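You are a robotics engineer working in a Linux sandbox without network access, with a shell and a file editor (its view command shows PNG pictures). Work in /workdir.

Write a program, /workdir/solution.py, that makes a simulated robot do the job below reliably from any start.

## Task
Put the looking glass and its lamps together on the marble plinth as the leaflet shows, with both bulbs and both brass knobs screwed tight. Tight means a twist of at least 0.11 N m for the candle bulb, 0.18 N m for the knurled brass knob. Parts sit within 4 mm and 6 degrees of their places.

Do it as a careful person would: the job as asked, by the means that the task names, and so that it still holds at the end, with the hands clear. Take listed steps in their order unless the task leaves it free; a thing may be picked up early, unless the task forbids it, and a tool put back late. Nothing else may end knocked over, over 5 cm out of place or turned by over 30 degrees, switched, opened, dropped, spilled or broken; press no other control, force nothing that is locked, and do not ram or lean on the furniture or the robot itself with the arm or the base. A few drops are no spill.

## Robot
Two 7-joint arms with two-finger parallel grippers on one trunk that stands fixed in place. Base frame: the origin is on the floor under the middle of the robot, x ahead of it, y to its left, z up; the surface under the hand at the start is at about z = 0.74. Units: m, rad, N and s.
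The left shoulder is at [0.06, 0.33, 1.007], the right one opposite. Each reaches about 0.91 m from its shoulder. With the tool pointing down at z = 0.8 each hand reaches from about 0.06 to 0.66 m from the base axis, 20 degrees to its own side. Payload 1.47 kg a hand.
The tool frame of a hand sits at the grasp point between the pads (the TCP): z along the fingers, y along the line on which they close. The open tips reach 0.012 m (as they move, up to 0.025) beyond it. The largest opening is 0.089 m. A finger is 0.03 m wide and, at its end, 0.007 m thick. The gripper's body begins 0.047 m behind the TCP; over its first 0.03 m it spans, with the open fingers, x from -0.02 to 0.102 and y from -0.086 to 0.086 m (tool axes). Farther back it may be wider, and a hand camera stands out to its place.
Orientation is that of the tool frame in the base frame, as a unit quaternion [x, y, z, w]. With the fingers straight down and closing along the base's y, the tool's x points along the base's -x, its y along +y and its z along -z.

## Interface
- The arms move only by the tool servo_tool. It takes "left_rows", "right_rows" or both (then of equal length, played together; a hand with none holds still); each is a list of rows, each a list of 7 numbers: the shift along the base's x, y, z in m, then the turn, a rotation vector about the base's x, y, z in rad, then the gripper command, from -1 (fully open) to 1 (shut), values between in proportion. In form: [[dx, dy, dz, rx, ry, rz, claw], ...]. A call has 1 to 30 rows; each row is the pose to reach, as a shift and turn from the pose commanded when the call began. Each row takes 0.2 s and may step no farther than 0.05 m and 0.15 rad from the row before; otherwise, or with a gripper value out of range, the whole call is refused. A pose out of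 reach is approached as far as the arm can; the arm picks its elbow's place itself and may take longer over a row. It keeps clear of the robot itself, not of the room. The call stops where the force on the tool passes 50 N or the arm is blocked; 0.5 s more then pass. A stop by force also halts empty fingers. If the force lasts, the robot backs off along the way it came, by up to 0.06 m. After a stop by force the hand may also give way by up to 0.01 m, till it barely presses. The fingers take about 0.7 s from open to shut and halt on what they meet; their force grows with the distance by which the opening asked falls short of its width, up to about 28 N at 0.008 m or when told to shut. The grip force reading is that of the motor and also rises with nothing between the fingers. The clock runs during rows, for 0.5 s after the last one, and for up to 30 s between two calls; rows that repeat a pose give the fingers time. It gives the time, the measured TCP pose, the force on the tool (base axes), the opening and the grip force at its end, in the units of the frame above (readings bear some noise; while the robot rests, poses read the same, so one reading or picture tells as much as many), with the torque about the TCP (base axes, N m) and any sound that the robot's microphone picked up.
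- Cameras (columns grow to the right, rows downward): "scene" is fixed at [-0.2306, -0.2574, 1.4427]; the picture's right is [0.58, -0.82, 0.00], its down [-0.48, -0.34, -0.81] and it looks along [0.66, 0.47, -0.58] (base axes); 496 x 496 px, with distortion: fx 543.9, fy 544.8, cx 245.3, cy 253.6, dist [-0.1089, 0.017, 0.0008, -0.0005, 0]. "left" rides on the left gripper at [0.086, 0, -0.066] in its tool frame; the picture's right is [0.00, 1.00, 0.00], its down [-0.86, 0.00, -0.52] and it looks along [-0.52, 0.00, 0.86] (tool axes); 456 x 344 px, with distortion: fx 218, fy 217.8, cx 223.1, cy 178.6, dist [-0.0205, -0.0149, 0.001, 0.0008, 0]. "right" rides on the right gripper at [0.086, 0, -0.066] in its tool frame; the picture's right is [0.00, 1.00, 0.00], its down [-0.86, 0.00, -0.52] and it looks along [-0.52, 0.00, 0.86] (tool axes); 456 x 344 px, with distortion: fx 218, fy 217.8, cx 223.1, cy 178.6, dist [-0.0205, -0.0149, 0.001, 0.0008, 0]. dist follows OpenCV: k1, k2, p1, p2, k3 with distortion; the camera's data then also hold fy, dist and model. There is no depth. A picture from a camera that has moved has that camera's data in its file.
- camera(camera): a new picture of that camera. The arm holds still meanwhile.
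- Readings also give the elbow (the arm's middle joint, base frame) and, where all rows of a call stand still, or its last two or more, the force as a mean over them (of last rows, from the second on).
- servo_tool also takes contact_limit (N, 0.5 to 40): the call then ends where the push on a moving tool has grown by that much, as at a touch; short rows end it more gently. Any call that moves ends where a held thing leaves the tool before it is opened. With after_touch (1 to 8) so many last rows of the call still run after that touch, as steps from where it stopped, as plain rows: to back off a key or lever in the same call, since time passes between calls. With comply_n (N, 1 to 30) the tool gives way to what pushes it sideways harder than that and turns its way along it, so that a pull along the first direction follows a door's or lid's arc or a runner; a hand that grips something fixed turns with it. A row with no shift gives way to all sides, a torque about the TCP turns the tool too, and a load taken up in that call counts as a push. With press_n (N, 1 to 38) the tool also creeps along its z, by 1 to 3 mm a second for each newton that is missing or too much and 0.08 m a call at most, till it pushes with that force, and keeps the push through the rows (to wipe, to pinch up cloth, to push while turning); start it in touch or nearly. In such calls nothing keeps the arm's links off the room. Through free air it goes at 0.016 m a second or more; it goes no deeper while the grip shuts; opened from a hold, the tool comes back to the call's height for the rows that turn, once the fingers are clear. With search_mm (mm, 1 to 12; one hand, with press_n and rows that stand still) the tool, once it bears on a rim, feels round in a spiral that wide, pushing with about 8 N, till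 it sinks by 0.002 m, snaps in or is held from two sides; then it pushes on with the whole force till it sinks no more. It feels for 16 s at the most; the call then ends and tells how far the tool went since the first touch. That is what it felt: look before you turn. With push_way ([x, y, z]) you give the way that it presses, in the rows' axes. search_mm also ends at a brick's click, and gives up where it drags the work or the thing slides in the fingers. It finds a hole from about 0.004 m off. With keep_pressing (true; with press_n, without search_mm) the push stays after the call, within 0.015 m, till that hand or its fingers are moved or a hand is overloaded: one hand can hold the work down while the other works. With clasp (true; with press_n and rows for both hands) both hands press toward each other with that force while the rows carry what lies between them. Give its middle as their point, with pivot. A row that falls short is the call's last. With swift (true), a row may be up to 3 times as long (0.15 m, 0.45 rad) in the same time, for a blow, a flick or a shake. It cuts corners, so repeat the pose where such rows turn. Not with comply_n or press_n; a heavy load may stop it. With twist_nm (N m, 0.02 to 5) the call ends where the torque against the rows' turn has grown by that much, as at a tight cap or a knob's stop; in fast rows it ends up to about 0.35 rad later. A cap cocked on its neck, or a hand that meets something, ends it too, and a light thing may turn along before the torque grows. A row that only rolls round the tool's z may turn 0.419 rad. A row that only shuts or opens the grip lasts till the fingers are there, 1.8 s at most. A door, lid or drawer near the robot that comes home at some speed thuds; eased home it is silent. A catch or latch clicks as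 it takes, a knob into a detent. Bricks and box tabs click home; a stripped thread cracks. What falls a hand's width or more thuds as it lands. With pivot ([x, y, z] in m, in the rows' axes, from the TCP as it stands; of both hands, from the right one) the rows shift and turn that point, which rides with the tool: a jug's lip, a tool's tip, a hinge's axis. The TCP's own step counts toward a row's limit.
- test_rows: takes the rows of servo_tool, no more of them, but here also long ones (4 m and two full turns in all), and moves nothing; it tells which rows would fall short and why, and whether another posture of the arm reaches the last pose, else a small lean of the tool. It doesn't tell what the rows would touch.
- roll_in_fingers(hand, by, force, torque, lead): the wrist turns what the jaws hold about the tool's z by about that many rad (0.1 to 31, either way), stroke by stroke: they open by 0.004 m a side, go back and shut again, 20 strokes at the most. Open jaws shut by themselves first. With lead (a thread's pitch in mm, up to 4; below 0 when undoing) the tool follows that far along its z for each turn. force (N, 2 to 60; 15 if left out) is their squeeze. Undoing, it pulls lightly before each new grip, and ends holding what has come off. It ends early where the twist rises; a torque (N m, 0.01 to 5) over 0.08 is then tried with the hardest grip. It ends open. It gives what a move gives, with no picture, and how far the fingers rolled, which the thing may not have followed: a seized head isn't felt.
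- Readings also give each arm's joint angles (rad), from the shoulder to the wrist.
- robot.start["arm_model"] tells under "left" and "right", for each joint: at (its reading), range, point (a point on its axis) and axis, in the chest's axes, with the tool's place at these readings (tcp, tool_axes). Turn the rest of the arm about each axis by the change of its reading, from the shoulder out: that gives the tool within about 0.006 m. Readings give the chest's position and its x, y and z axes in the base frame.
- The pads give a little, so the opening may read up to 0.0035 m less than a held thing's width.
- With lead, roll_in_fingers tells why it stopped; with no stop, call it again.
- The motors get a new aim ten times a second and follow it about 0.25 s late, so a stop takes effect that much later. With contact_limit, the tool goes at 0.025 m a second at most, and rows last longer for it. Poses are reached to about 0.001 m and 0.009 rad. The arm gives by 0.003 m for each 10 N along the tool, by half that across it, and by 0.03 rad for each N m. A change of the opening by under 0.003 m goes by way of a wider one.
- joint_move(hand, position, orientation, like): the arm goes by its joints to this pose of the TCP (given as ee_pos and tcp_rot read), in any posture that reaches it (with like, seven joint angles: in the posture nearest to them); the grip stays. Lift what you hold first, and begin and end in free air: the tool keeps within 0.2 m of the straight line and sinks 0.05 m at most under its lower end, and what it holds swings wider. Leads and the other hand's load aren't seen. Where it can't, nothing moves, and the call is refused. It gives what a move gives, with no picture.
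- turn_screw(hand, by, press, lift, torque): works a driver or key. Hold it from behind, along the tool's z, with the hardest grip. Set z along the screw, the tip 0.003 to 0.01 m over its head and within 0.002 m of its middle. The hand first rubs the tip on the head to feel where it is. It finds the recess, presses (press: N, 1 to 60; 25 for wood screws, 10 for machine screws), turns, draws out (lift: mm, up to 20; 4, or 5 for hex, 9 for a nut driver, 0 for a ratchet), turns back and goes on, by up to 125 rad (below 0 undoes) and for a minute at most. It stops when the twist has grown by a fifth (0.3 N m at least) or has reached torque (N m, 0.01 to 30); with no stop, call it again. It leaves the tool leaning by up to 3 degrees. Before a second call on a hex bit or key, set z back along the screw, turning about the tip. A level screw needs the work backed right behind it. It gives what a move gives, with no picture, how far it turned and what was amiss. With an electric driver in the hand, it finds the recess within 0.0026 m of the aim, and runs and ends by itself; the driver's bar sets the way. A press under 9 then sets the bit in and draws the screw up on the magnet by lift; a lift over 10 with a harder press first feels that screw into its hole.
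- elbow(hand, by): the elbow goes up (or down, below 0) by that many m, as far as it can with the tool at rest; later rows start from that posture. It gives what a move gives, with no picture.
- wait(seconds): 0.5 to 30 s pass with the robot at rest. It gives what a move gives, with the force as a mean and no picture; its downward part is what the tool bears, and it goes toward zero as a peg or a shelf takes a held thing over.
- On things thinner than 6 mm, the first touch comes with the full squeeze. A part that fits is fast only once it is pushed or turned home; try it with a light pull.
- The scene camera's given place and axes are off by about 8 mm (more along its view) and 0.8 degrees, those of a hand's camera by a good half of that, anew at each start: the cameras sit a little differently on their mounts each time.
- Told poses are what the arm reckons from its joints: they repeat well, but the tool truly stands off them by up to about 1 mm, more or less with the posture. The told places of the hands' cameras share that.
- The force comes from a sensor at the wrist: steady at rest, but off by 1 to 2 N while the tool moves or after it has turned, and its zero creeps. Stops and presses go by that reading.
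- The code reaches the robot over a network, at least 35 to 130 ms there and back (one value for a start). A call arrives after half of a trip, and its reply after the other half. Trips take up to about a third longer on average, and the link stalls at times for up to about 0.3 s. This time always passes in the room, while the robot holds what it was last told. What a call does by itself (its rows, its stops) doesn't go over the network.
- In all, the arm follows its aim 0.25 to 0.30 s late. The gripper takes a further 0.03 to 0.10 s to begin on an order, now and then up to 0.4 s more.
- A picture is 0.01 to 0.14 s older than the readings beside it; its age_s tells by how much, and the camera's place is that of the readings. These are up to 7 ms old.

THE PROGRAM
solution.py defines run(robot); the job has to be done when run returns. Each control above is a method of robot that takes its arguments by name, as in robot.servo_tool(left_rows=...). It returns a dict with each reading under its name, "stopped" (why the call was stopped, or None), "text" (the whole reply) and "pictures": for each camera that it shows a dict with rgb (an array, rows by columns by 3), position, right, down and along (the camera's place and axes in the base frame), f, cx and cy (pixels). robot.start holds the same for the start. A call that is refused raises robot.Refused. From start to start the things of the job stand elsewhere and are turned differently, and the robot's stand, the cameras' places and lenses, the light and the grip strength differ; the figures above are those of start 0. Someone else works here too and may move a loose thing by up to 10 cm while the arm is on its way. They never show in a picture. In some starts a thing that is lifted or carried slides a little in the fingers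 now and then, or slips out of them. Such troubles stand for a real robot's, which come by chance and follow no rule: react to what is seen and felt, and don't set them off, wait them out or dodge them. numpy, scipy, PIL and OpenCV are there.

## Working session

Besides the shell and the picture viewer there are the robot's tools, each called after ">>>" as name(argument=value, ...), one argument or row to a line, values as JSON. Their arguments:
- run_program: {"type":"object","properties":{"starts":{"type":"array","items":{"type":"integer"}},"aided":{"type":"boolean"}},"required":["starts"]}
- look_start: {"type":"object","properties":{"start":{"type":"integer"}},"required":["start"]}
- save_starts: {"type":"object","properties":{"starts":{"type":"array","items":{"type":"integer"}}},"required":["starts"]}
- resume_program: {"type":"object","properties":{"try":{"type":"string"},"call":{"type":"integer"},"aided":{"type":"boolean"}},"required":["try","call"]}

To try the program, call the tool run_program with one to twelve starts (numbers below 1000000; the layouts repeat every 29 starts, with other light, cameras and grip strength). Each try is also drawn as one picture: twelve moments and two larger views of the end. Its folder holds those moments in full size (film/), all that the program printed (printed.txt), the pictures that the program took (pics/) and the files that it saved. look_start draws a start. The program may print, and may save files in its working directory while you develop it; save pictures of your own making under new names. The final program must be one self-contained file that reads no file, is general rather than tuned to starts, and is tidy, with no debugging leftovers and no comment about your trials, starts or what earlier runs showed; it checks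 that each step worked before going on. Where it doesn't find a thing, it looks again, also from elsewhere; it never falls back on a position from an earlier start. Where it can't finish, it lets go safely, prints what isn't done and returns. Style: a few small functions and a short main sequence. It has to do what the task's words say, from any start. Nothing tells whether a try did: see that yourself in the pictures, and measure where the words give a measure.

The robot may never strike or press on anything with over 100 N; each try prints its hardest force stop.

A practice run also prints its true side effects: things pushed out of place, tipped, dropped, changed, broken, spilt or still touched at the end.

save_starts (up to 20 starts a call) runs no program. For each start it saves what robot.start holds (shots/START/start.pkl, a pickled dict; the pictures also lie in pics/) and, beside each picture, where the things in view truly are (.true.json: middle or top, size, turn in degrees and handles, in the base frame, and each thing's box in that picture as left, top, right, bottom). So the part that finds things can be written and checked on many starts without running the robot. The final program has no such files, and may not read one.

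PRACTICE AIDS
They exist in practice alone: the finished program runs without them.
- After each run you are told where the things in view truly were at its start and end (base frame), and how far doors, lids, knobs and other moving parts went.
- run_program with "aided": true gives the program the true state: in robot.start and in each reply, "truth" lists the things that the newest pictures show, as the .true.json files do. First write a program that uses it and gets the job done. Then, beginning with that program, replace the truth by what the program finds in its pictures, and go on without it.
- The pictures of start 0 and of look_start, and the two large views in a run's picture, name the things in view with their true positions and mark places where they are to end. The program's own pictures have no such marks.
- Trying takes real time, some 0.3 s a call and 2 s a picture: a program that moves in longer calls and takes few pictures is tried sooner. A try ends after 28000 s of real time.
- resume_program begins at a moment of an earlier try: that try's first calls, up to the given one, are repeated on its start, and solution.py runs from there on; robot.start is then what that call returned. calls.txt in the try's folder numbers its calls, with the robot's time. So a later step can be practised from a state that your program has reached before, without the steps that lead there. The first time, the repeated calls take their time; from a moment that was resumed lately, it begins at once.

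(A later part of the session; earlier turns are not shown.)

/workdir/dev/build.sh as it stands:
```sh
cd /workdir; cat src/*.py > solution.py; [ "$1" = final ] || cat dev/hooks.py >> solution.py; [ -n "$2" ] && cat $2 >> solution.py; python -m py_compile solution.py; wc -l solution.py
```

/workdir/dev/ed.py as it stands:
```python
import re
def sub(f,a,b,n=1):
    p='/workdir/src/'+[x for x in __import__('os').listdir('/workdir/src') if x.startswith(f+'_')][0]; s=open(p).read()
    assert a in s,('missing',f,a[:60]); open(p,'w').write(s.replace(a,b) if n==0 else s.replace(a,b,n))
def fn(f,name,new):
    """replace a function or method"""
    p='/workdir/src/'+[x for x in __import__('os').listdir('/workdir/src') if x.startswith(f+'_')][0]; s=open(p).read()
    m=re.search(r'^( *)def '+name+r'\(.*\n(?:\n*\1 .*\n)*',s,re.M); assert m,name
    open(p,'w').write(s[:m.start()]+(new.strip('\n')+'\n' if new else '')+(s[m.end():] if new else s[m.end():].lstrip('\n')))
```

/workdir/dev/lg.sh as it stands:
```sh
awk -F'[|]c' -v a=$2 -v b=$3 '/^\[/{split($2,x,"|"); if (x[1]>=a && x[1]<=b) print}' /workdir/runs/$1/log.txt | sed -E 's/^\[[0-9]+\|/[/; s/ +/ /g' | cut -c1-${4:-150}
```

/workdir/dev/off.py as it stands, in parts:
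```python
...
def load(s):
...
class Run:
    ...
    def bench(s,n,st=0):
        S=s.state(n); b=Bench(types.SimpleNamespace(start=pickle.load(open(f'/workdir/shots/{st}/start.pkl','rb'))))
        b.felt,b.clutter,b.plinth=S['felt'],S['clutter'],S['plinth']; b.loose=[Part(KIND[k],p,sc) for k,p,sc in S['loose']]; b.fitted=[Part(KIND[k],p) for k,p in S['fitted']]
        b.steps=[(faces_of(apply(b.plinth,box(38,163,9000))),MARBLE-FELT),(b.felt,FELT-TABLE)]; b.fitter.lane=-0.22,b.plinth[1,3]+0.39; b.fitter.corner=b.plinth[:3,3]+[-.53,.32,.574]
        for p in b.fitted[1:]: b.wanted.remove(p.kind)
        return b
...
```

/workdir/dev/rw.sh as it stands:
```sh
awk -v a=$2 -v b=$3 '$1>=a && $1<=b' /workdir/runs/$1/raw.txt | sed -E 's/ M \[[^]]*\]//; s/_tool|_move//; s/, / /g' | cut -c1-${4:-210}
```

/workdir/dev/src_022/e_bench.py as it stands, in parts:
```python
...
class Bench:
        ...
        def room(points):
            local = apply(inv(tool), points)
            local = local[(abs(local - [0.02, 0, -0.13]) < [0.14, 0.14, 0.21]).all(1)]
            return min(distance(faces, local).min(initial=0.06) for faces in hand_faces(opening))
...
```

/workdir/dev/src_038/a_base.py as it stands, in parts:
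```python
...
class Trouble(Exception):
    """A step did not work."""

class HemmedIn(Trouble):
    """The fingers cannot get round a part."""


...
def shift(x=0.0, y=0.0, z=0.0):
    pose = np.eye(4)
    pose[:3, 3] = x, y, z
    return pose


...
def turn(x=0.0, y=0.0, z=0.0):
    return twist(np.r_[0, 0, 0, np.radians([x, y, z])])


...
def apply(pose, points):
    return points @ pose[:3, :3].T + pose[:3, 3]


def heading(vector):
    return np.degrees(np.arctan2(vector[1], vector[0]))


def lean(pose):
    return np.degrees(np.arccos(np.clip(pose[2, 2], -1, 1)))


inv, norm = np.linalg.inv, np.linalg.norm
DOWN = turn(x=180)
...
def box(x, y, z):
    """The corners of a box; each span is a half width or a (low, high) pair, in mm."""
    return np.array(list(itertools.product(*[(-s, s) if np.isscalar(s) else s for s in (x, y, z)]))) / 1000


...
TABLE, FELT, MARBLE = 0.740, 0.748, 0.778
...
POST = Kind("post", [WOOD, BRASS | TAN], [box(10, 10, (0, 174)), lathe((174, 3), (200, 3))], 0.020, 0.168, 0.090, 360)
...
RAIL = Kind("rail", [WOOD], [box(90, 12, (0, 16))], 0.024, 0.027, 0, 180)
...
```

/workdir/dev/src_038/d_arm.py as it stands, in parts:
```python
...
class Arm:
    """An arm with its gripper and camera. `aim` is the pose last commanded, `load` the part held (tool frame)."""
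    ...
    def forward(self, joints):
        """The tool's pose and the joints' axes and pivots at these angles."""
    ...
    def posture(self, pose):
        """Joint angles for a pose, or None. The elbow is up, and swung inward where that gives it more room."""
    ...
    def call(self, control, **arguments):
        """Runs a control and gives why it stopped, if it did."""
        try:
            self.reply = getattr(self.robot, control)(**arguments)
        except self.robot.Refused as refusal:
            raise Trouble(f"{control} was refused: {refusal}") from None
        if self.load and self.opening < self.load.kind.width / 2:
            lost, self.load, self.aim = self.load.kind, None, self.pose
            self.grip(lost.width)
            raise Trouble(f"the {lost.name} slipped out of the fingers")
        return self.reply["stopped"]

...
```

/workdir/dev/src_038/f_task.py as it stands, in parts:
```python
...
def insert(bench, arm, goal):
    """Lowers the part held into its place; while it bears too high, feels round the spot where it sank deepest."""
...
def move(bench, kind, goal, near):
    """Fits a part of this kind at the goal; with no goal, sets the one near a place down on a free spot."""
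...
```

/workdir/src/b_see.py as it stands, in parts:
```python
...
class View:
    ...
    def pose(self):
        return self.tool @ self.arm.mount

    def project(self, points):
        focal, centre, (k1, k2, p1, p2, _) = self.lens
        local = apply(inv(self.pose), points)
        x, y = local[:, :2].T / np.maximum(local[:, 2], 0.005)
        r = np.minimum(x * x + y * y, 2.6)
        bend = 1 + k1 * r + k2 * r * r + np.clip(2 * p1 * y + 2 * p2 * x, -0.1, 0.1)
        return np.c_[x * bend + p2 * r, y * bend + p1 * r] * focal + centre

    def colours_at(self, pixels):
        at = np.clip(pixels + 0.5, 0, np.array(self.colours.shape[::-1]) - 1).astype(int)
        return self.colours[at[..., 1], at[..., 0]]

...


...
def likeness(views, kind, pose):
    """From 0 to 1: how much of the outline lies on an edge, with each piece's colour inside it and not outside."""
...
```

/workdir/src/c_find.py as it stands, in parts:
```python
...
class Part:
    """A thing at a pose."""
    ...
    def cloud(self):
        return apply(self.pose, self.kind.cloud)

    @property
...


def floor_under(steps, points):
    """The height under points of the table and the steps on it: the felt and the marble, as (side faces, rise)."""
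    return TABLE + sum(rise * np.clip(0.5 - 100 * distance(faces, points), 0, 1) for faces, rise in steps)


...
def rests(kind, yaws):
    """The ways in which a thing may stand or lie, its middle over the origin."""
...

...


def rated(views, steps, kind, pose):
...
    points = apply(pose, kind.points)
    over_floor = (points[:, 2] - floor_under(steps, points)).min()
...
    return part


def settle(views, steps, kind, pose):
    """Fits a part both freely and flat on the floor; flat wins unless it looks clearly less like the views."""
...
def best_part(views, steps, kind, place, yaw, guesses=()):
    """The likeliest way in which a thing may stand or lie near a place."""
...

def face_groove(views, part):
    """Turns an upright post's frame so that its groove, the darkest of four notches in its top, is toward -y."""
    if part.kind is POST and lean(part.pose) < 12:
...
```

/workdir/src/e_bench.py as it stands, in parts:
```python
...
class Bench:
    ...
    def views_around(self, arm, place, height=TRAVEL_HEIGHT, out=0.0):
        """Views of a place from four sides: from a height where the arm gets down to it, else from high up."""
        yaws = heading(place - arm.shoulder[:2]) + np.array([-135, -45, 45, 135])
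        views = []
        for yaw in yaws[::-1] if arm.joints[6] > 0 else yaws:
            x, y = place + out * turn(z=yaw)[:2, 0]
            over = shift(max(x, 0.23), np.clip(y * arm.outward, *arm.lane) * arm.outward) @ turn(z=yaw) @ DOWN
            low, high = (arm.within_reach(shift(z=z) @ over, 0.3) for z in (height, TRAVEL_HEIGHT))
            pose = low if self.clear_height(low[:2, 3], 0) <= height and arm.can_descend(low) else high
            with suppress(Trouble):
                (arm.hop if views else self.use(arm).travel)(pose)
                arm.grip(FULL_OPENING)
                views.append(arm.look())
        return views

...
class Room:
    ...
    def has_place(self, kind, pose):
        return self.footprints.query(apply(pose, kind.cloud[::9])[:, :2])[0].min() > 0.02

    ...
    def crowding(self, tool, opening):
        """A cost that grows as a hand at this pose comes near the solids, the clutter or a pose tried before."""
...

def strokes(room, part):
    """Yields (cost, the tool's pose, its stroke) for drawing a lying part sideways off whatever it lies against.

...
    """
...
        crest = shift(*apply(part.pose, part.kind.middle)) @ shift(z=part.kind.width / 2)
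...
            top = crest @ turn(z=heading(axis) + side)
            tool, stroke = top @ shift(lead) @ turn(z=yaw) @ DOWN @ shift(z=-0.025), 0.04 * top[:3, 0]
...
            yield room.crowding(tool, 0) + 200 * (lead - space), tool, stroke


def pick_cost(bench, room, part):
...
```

```bash
cd /workdir && python3 - <<'E'
import sys; sys.path.insert(0,'dev')
from ed import *
sub('b','''        return self.colours[at[..., 1], at[..., 0]]
''','''        return self.colours[at[..., 1], at[..., 0]]

    def brightness(self, points):
        return cv2.remap(self.image, np.float32([self.project(points)]), None, cv2.INTER_LINEAR).mean() + 0.01
''')
fn('c','rated','''
def hole_contrast(views, pose):
    """How much darker a flat rail's two holes are than the wood beside them, in the two views that show it best."""
    top = (16, 16) if lean(pose) < 90 else (0, 0)
    holes, wood = (apply(pose, box(along, 1, top)) for along in (74, 62))
    return np.mean(sorted(1 - view.brightness(holes) / view.brightness(wood) for view in views)[-2:])


def rated(views, steps, kind, pose):
    """A part at a pose. Its score is its likeness, less where it would float or sink; a flat rail's holes count too."""
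    points = apply(pose, kind.points)
    over_floor = (points[:, 2] - floor_under(steps, points)).min()
    part = Part(kind, pose, likeness(views, kind, pose) / (1 + (over_floor / 0.012) ** 2))
    if kind is RAIL and not part.on_edge:
        part.score *= 0.6 + np.clip(2 * hole_contrast(views, pose), 0, 0.8)
    return part
''')
fn('c','face_groove','''
def face_groove(views, part):
    """Turns an upright post's frame so that its groove, the darkest of four notches in its top, is toward -y."""
    if part.kind is POST and lean(part.pose) < 12:
        notch, poses = box(2, (-8.5, -7), (174, 174)), [part.pose @ turn(z=yaw) for yaw in range(0, 360, 90)]
        part.pose = min(poses, key=lambda pose: sum(view.brightness(apply(pose, notch)) for view in views))
''')
sub('c','''        return apply(self.pose, self.kind.cloud)
''','''        return apply(self.pose, self.kind.cloud)

    @property
    def on_edge(self):
        """Whether it is a rail that lies on a narrow side."""
        return self.kind is RAIL and 40 <= lean(self.pose) <= 140
''')
fn('e','strokes','''
def strokes(room, part):
    """Yields (cost, the tool's pose, its stroke) for drawing a lying part sideways off whatever it lies against.

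    On a rail that lies on edge the fingertips bear ahead of the middle, so that it tips over.
    """
    axis, leads = part.pose[:3, 0 if part.kind is RAIL else 2], [0.015] if part.on_edge else [-0.008, 0, 0.008]
    if abs(axis[2]) < 0.6 and (part.on_edge or not room.has_place(part.kind, part.pose)):
        crest = shift(*apply(part.pose, part.kind.middle)) @ shift(z=part.kind.width / 2)
        for side, lead, yaw in itertools.product((-90, 90), leads, (0, 180)):
            top = crest @ turn(z=heading(axis) + side)
            tool, stroke = top @ shift(lead) @ turn(z=yaw) @ DOWN @ shift(z=-0.025), 0.04 * top[:3, 0]
            space = room.footprints.query((part.cloud + stroke)[:, :2])[0].mean()
            yield room.crowding(tool, 0) + 200 * (lead - space), tool, stroke
''')
E
cat > dev/t4.py <<'E'
import sys; sys.path.insert(0,'dev')
from off import *
import re
for d in sorted(glob.glob(sys.argv[1])):
    r,st=int(d[5:8]),int(d.split('start')[1]); R=Run(r,st)
    ns=[int(m[1]) for l in open(d+'/log.txt') if (m:=re.search(r'v(\d+)\]   found [\d.]+ rail',l))]
    res=[]
    for n in ns[:1]+(ns[1:5] if r==37 else ns[-1:]):
        V=R[n-4:n] if n>24 else R[0:20]; b=R.bench(max(n,24)); T=[t for v in V for t in v.truth if t['name'].endswith('top rail')][-1]
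        c=np.array(T['centre']); P=[settle(V,b.steps,RAIL,shift(*c[:2],FELT)@rest) for rest in rests(RAIL,[T['yaw']])]
        best=best_part(V,b.steps,RAIL,c[:2]+[.002,-.002],T['yaw']+3); e=45<T['tilt']<135
        res.append(('E' if e else 'F')+('' if best.on_edge==e else ' WRONG')+''.join(f' {"e" if p.on_edge else "f"}{p.score:.2f}' for p in P))
    print(r,st,' | '.join(res),flush=True)
E
export OMP_NUM_THREADS=1; timeout 500 python3 dev/t4.py 'runs/03[78]_*' > /tmp/a.txt 2>&1 & timeout 500 python3 dev/t4.py 'runs/031_*' > /tmp/b.txt 2>&1; wait; cat /tmp/a.txt /tmp/b.txt
```

```text
37 12 F f0.90 e0.45 | F f0.91 e0.45 | E f0.16 e0.58 | E f0.15 e0.52 | F f0.83 e0.42
37 14 F f0.98 e0.40 | F f1.01 e0.53 | E f0.20 e0.77 | E f0.16 e0.78 | F f0.98 e0.45
37 17 F f1.05 e0.54 | F f1.06 e0.74 | E f0.32 e0.73 | E f0.30 e0.71 | F f1.06 e0.65
37 9 F f0.72 e0.46 | F f1.19 e0.42
38 212 F f1.11 e0.60 | F f1.08 e0.51
38 215 F f0.89 e0.54 | F f0.92 e0.52
38 217 F f1.06 e0.44 | F f0.81 e0.55
38 221 F f0.93 e0.39 | F f1.00 e0.41
38 300 F f0.95 e0.48 | F f1.09 e0.49
38 301 F f1.15 e0.60 | F f0.92 e0.44
38 302 F f0.94 e0.50 | F f0.95 e0.54
38 303 F f0.93 e0.34 | F f0.94 e0.37
38 304 F f0.97 e0.40 | F f0.82 e0.46
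38 305 F f1.02 e0.52 | F f0.96 e0.46
38 306 F f1.04 e0.45 | F f1.01 e0.36
38 307 F f1.02 e0.44 | F f0.85 e0.69
31 141 F f0.91 e0.56 | F f0.80 e0.50
31 146 F f0.88 e0.42 | F f1.02 e0.47
31 147 F f0.91 e0.47 | F f0.89 e0.38
31 148 F f0.97 e0.52 | F f0.88 e0.62
31 149 F f0.85 e0.46 | F f1.01 e0.46
31 153 F f0.97 e0.43 | F f0.77 e0.48
31 154 F f1.01 e0.57 | F f0.94 e0.41
31 157 F f0.94 e0.39 | F f0.86 e0.57
31 158 F f0.99 e0.35 | F f0.95 e0.41
31 159 F f0.94 e0.40 | F f0.85 e0.53
31 162 F f1.02 e0.55 | F f0.79 e0.71
31 170 F f0.94 e0.52 | F f1.02 e0.45
```

```bash
cd /workdir && cat > dev/t5.py <<'E'
import sys; sys.path.insert(0,'dev')
from off import *
b=Run(38,215).bench(42,12); a=b.fitter
q0=np.array([0.948,0.723,-0.005,0.824,0.126,1.426,2.506]); q1=np.array([-0.913,-0.577,0.899,2.130,0.253,1.329,-1.970])
A,B=a.forward(q0)[0][:3,3],a.forward(q1)[0][:3,3]; u=(B-A)/norm(B-A)
for t in np.linspace(0,1,9):
    p=a.forward(q0+(q1-q0)*t)[0][:3,3]; print(round(t,2),p,round(norm(np.cross(p-A,u)),3))
print(A,B)
E
python3 dev/t5.py; sh dev/rw.sh 038_start221 517 523 170; sh dev/lg.sh 038_start221 500 560
```

```text
0.0 [ 0.441 -0.246  1.049] 0.0
0.12 [ 0.496 -0.165  1.089] 0.067
0.25 [ 0.525 -0.085  1.125] 0.112
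0.38 [ 0.533 -0.011  1.151] 0.135
0.5 [0.526 0.055 1.164] 0.14
0.62 [0.511 0.112 1.16 ] 0.128
0.75 [0.494 0.166 1.138] 0.099
0.88 [0.475 0.222 1.099] 0.056
1.0 [0.449 0.288 1.05 ] 0.0
[ 0.441 -0.246  1.049] [0.449 0.288 1.05 ]
517 servo left 1043.5 [0.2301 0.3 1.0503] F [0.3 -0.4 -0.5] w 0.089 0.0 q [0.129 -1.101 0.023 2.574 0.021 1.665 2.112] el [-0.1759 0.3589 1.1862] 
518 joint left 1047.0 [0.6201 0.4804 1.0697] F [-0.4 1.0 0.3] w 0.089 0.0 q [-0.22 0.379 -0.056 1.253 0.019 1.51 -0.276] el [0.2131 0.3671 1.2601] 
519 servo right 1048.2 [0.6198 -0.4791 1.0698] F [-0.2 -0.7 -0.4] w 0.0442 0.0 q [-0.248 0.379 -0.017 1.251 0.007 1.513 -0.264] el [0.212 -0.369 1.2602] 
521 joint left 1051.8 [0.23 0.2342 1.0496] F [0.8 -1.0 -0.4] w 0.089 0.1 q [0.021 -1.068 0.262 2.538 0.232 1.653 -2.573] el [-0.172 0.3208 1.1932] 
522 servo left 1053.0 [0.2301 0.234 0.9909] F [0.8 -1.4 -0.7] w 0.089 0.1 q [0.042 -1.121 0.305 2.723 0.276 1.522 -2.576] el [-0.182 0.3241 1.1799] 
[c501|v104] confirm 0.71 [ 0.5 -0.3 0. ] goal rail@[0.4649 0.1681 0.938 ] lean 0.0 ERR [-0.1 0.1 0. ] true tilt 0 yaw -90.0/-89.0
[c501|v104] == MOVE knob [0.465 0.0941 0.946 ] real 1454 cpu 137
[c516|v108] found 0.62 knob@[0.2474 0.2537 0.7627] lean 0.0 ERR [ 0.4 -0.3 0.7] true tilt 0
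[c516|v108] plan right pick [0.246 0.252] yaw 60 tilt 12 c 0.1 -> [ 0.48 -0.17 0.748] lean 0 
[c520|v108] REFUSED joint_move {'hand': 'right', 'position': [0.2461962633188496, 0.2515014124309844, 1.05], 'orientation': [0.8612812260087741, 0.497
[c520|v108] TROUBLE joint_move was refused: it found no way there; nothing moved
[c533|v112] found 0.63 knob@[0.2476 0.2538 0.7627] lean 0.0 ERR [ 0.6 -0.2 0.7] true tilt 0
[c533|v112] plan right pick [0.249 0.252] yaw -60 tilt 12 c 0.1 -> [ 0.48 -0.17 0.748] lean 0 
[c544|v114] approach knob@[0.2464 0.2545 0.7627] lean 0.0 ERR [-0.6 0.5 0.7] true tilt 0 like [0.76, 0.66]
[c551|v114] lower -> 0.1 [0.3, 0.1, 0.0]
```

```bash
cd /workdir && python3 - <<'E'
import sys; sys.path.insert(0,'dev')
from ed import *
sub('c','np.clip(2 * hole_contrast(views, pose), 0, 0.8)','np.clip(2 * hole_contrast(views, pose), 0, 1.2)')
E
sed -n 166,170p runs/038_start215/calls.txt
cat > solution.py <<'E'
E
cat src/*.py > solution.py; cat >> solution.py <<'E'

def run(robot):
    import pickle
    np.set_printoptions(precision=3, suppress=True)
    now = robot.start
    a = Arm.__new__(Arm)
    a.robot, a.side, a.reply, a.load = robot, "left", now, None
    for k, v in MODEL.items(): setattr(a, k, np.array(v))
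    q0, q1 = a.joints, np.array([-0.913, -0.577, 0.899, 2.130, 0.253, 1.329, -1.970])
    print(q0)
    def go(t):
        q = q0 + (q1 - q0) * t; P = a.forward(q)[0]
        try:
            a.call("joint_move", hand="left", position=P[:3, 3].tolist(), orientation=Rotation.from_matrix(P[:3, :3]).as_quat().tolist(), like=q.tolist())
            print(t, 'ok', a.joints - q); return True
        except Trouble as e: print(t, e)
    go(1) or (go(.5) and go(1)) or [go(t) for t in (.2, .4, .6, .7, .8, .9, 1)]
E
python3 - <<'E'
import sys; sys.path.insert(0,'dev')
from off import *
import os
st=215 if os.path.exists('shots/215/start.pkl') else 12
a=Arm(types.SimpleNamespace(start=pickle.load(open(f'shots/{st}/start.pkl','rb'))),'left')
open('solution.py','a').write('MODEL = '+repr({k:getattr(a,k).tolist() for k in('zero','axes','pivots','home')})+'\n')
E
python3 -m py_compile solution.py
```

```text
166 377.0 s servo_tool
167 379.5 s servo_tool
168 381.0 s joint_move
169 382.3 s joint_move
170 384.7 s servo_tool
```

>>> resume_program(
  try="038_start215",
  call=168,
  aided=true,
)

```text
start 215: the program ran to its end; ended at 388 s after 3 calls; force stops 0; side effects: vm bulb0 is still touched; picture: runs/039_start215/film.png
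truly, at the start (base frame, m): frosted lamp shade middle [0.601, -0.109, 0.805], turned -176.0 degrees; grooved post middle [0.425, 0.468, 0.758], turned -90.0 degrees; frosted lamp shade middle [0.516, -0.195, 0.805], turned -72.0 degrees; grooved post middle [0.425, 0.398, 0.758], turned -90.0 degrees; two-sided mirror pane middle [0.585, 0.403, 0.823], turned -90.0 degrees; top rail middle [0.34, 0.152, 0.756], turned -8.0 degrees; candle bulb middle [0.371, -0.249, 0.794], turned -142.0 degrees; knurled brass knob middle [0.321, -0.005, 0.762], turned -43.0 degrees; candle bulb middle [0.445, -0.119, 0.794], turned 35.0 degrees; knurled brass knob middle [0.431, -0.328, 0.754], turned 62.0 degrees; marble plinth middle [0.515, 0.118, 0.778], turned -90.0 degrees; green felt board middle [0.455, 0.118, 0.756], turned -90.0 degrees; looking glass leaflet middle [0.766, 0.072, 0.873], turned -87.0 degrees
truly, at the end (base frame, m): frosted lamp shade middle [0.601, -0.109, 0.805], turned -176.0 degrees; grooved post middle [0.425, 0.468, 0.758], turned -90.0 degrees; frosted lamp shade middle [0.516, -0.195, 0.805], turned -72.0 degrees; grooved post middle [0.425, 0.398, 0.758], turned -90.0 degrees; two-sided mirror pane middle [0.585, 0.403, 0.823], turned -90.0 degrees; top rail middle [0.34, 0.152, 0.756], turned -8.0 degrees; knurled brass knob middle [0.321, -0.005, 0.762], turned -43.0 degrees; candle bulb middle [0.515, -0.016, 0.836], turned -144.0 degrees; knurled brass knob middle [0.431, -0.328, 0.754], turned 62.0 degrees; pink t-shirt middle [0.734, -0.406, 0.781], its own corners (two of the hem, then the upper outer ends) [[0.815, -0.409, 0.745], [0.729, -0.429, 0.746], [0.714, -0.324, 0.755], [0.792, -0.465, 0.75]], the middle of its top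 edge [0.639, -0.352, 0.745], 16% lying open; small washing tub middle [0.74, -0.402, 0.785], turned 90.0 degrees; marble plinth middle [0.515, 0.118, 0.778], turned -90.0 degrees; green felt board middle [0.455, 0.118, 0.756], turned -90.0 degrees; looking glass leaflet middle [0.766, 0.072, 0.873], turned -87.0 degrees
[ 0.948  0.723 -0.005  0.824  0.126  1.426  2.506]
1 joint_move was refused: it found no way there; nothing moved
0.5 ok [ 0.102 -0.    -0.108 -0.002  0.012  0.004 -0.003]
1 ok [ 0.072  0.048 -0.044  0.001 -0.056 -0.011  0.052]
```

```bash
cd /workdir && python3 - <<'E'
import sys; sys.path.insert(0,'dev')
from ed import *
sub('a','''class HemmedIn(Trouble):''','''class Refusal(Trouble):
    """The robot refused a call and did not move."""


class HemmedIn(Trouble):''')
sub('d','raise Trouble(f"{control} was refused','raise Refusal(f"{control} was refused')
fn('d','jump','''
    def swing(self, pose, joints):
        orientation = Rotation.from_matrix(pose[:3, :3]).as_quat()
        stopped = self.call("joint_move", hand=self.side, position=pose[:3, 3].tolist(),
                            orientation=orientation.tolist(), like=joints.tolist())
        self.aim = self.pose if stopped else pose
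        if stopped:
            raise Trouble(stopped)

    def jump(self, pose):
        """Goes to a pose by the joints: in one swing or, where the robot finds no way for that, in two."""
        joints = self.posture(pose)
        if joints is None:
            raise Trouble("a pose is out of reach")
        try:
            self.swing(pose, joints)
        except Refusal:
            halfway = (self.joints + joints) / 2
            self.swing(self.forward(halfway)[0], halfway)
            self.swing(pose, joints)
''')
E
sh dev/lg.sh 038_start300 280 420 130 | grep -v "found\|^Try" | awk '/lower/{printf "%s ", $4; next} {print}' | head -24; echo; sh dev/lg.sh 038_start302 335 440 140 | grep -v "^Try" | head -30
```

```text
[c281|v54] roll_in_fingers left ['fingers rolled: 16.93', 'strokes: 6']
[c282|v54] roll_in_fingers left ['fingers rolled: 1.92', 'strokes: 4', 'stopped: the twist at the wrist rose to the torque asked f
[c283|v54] screw -> True dz -7.3
[c288|v56] confirm 0.71 [ 0.1 -0.5 0. ] goal bulb@[0.465 0.252 0.837] lean 0.0 ERR [ 1. -0. 0.] true tilt 0
[c288|v56] == MOVE shade [ 0.4648 -0.016 0.781 ] real 969 cpu 86
[c304|v60] plan left pick [ 0.483 -0.154] yaw -45 tilt 0 c 0.2 -> [ 0.465 -0.016 0.781] lean 0 FINAL 
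[c316|v62] approach shade@[ 0.4828 -0.1541 0.8055] lean 0.0 ERR [-0.2 -0.1 0.5] true tilt 0 like [0.7, 0.62]
5.9 6.4 6.1 6.1 6.2 6.2 6.2 6.8 6.8 6.6 8.0 6.1 5.8 6.0 7.0 14.1 15.0 [c371|v62] TROUBLE the shade does not go into its place
5.9 [c394|v66] plan left pick [ 0.484 -0.156] yaw -45 tilt 0 c 0.2 -> [ 0.465 -0.016 0.781] lean 0 FINAL 
[c405|v68] approach shade@[ 0.4835 -0.1559 0.8055] lean 0.0 ERR [-0.5 0.1 0.5] true tilt 0 like [0.67, 0.63]
0.1 [c419|v70] confirm 0.68 [-0.1 0. 0. ] goal shade@[ 0.4648 -0.016 0.8385] lean 0.0 ERR [-0.2 -0. 0.5] true tilt 0
[c419|v70] == MOVE shade [0.465 0.252 0.781] real 1299 cpu 105

[c352|v76] found 0.78 post@[0.4251 0.4683 0.758 ] lean 90.0 ERR [0.1 0.3 0. ] true tilt 90 yaw -108.2/-90.0
[c352|v76] found 0.56 post@[0.4103 0.3592 0.848 ] lean 0.0 ERR [0.3 0.2 0. ] true tilt 0 yaw 55.4/-30.0
[c352|v76] plan left pick [0.41 0.359] yaw 145 tilt 0 c 0.1 -> [0.515 0.044 0.756] lean 0 FINAL 
[c363|v78] approach post@[0.4104 0.3592 0.848 ] lean 0.0 ERR [0.4 0.2 0. ] true tilt 0 yaw 57.4/-30.0 like [0.37, 0.39]
[c372|v78] lower -> 19.9 [0.1, 0.1, 0.5]
[c376|v78] lower -> 20.1 [-0.1, 0.1, 0.5]
[c379|v78] lower -> 19.9 [0.1, -0.5, 0.5]
[c383|v78] lower -> 20.1 [0.1, -0.3, 0.1]
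[c386|v78] lower -> 19.9 [0.0, 0.1, 0.3]
[c390|v78] lower -> 19.9 [-0.4, -0.2, 0.3]
[c391|v78] TROUBLE the post does not go into its place
[c395|v78] lower -> 19.9 [0.3, -0.2, 0.0]
[c413|v82] found 0.77 post@[0.4252 0.4681 0.758 ] lean 90.0 ERR [0.2 0.1 0. ] true tilt 90 yaw -79.1/-90.0
[c413|v82] found 0.61 post@[0.41 0.3588 0.848 ] lean 0.0 ERR [-0. -0.2 0. ] true tilt 0 yaw 53.8/-33.0
[c413|v82] plan left pick [0.41 0.359] yaw -36 tilt 0 c 0.1 -> [0.515 0.044 0.756] lean 0 FINAL 
[c424|v84] approach post@[0.4101 0.3589 0.848 ] lean 0.0 ERR [ 0.1 -0.1 0. ] true tilt 0 yaw 55.7/-33.0 like [0.77, 0.83]
[c433|v84] lower -> 0.2 [-0.3, 0.0, 0.1]
[c437|v84] lower -> -0.1 [-0.1, 0.3, 0.2]
```

```bash
cd /workdir && python3 - <<'E'
import sys; sys.path.insert(0,'dev')
from ed import *
sub('e','''        yaws = heading(place - arm.shoulder[:2]) + np.array([-135, -45, 45, 135])
        views = []
''','''        variation, views = 15 * np.sin(2 * max(0, self.surveys - 1)), []
        yaws = heading(place - arm.shoulder[:2]) + variation + np.array([-135, -45, 45, 135])
''')
E
sh dev/build.sh final; awk 'length>120' solution.py; grep -n "truth\|open(\|pickle\|import os" solution.py; rm -rf dev/src_040; cp -r src dev/src_040; cp solution.py dev/solution_040.py; export OMP_NUM_THREADS=1; timeout 280 python3 dev/ksim.py "[14]" > /tmp/k1.txt 2>&1 & timeout 280 python3 dev/ksim.py "[9]" > /tmp/k2.txt 2>&1; wait; cat /tmp/k1.txt /tmp/k2.txt
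```

```text
1337 solution.py
14 calls 383 rail 35 shR poL poL knR
9 calls 380 rail 57 shR poL poL raRt
```

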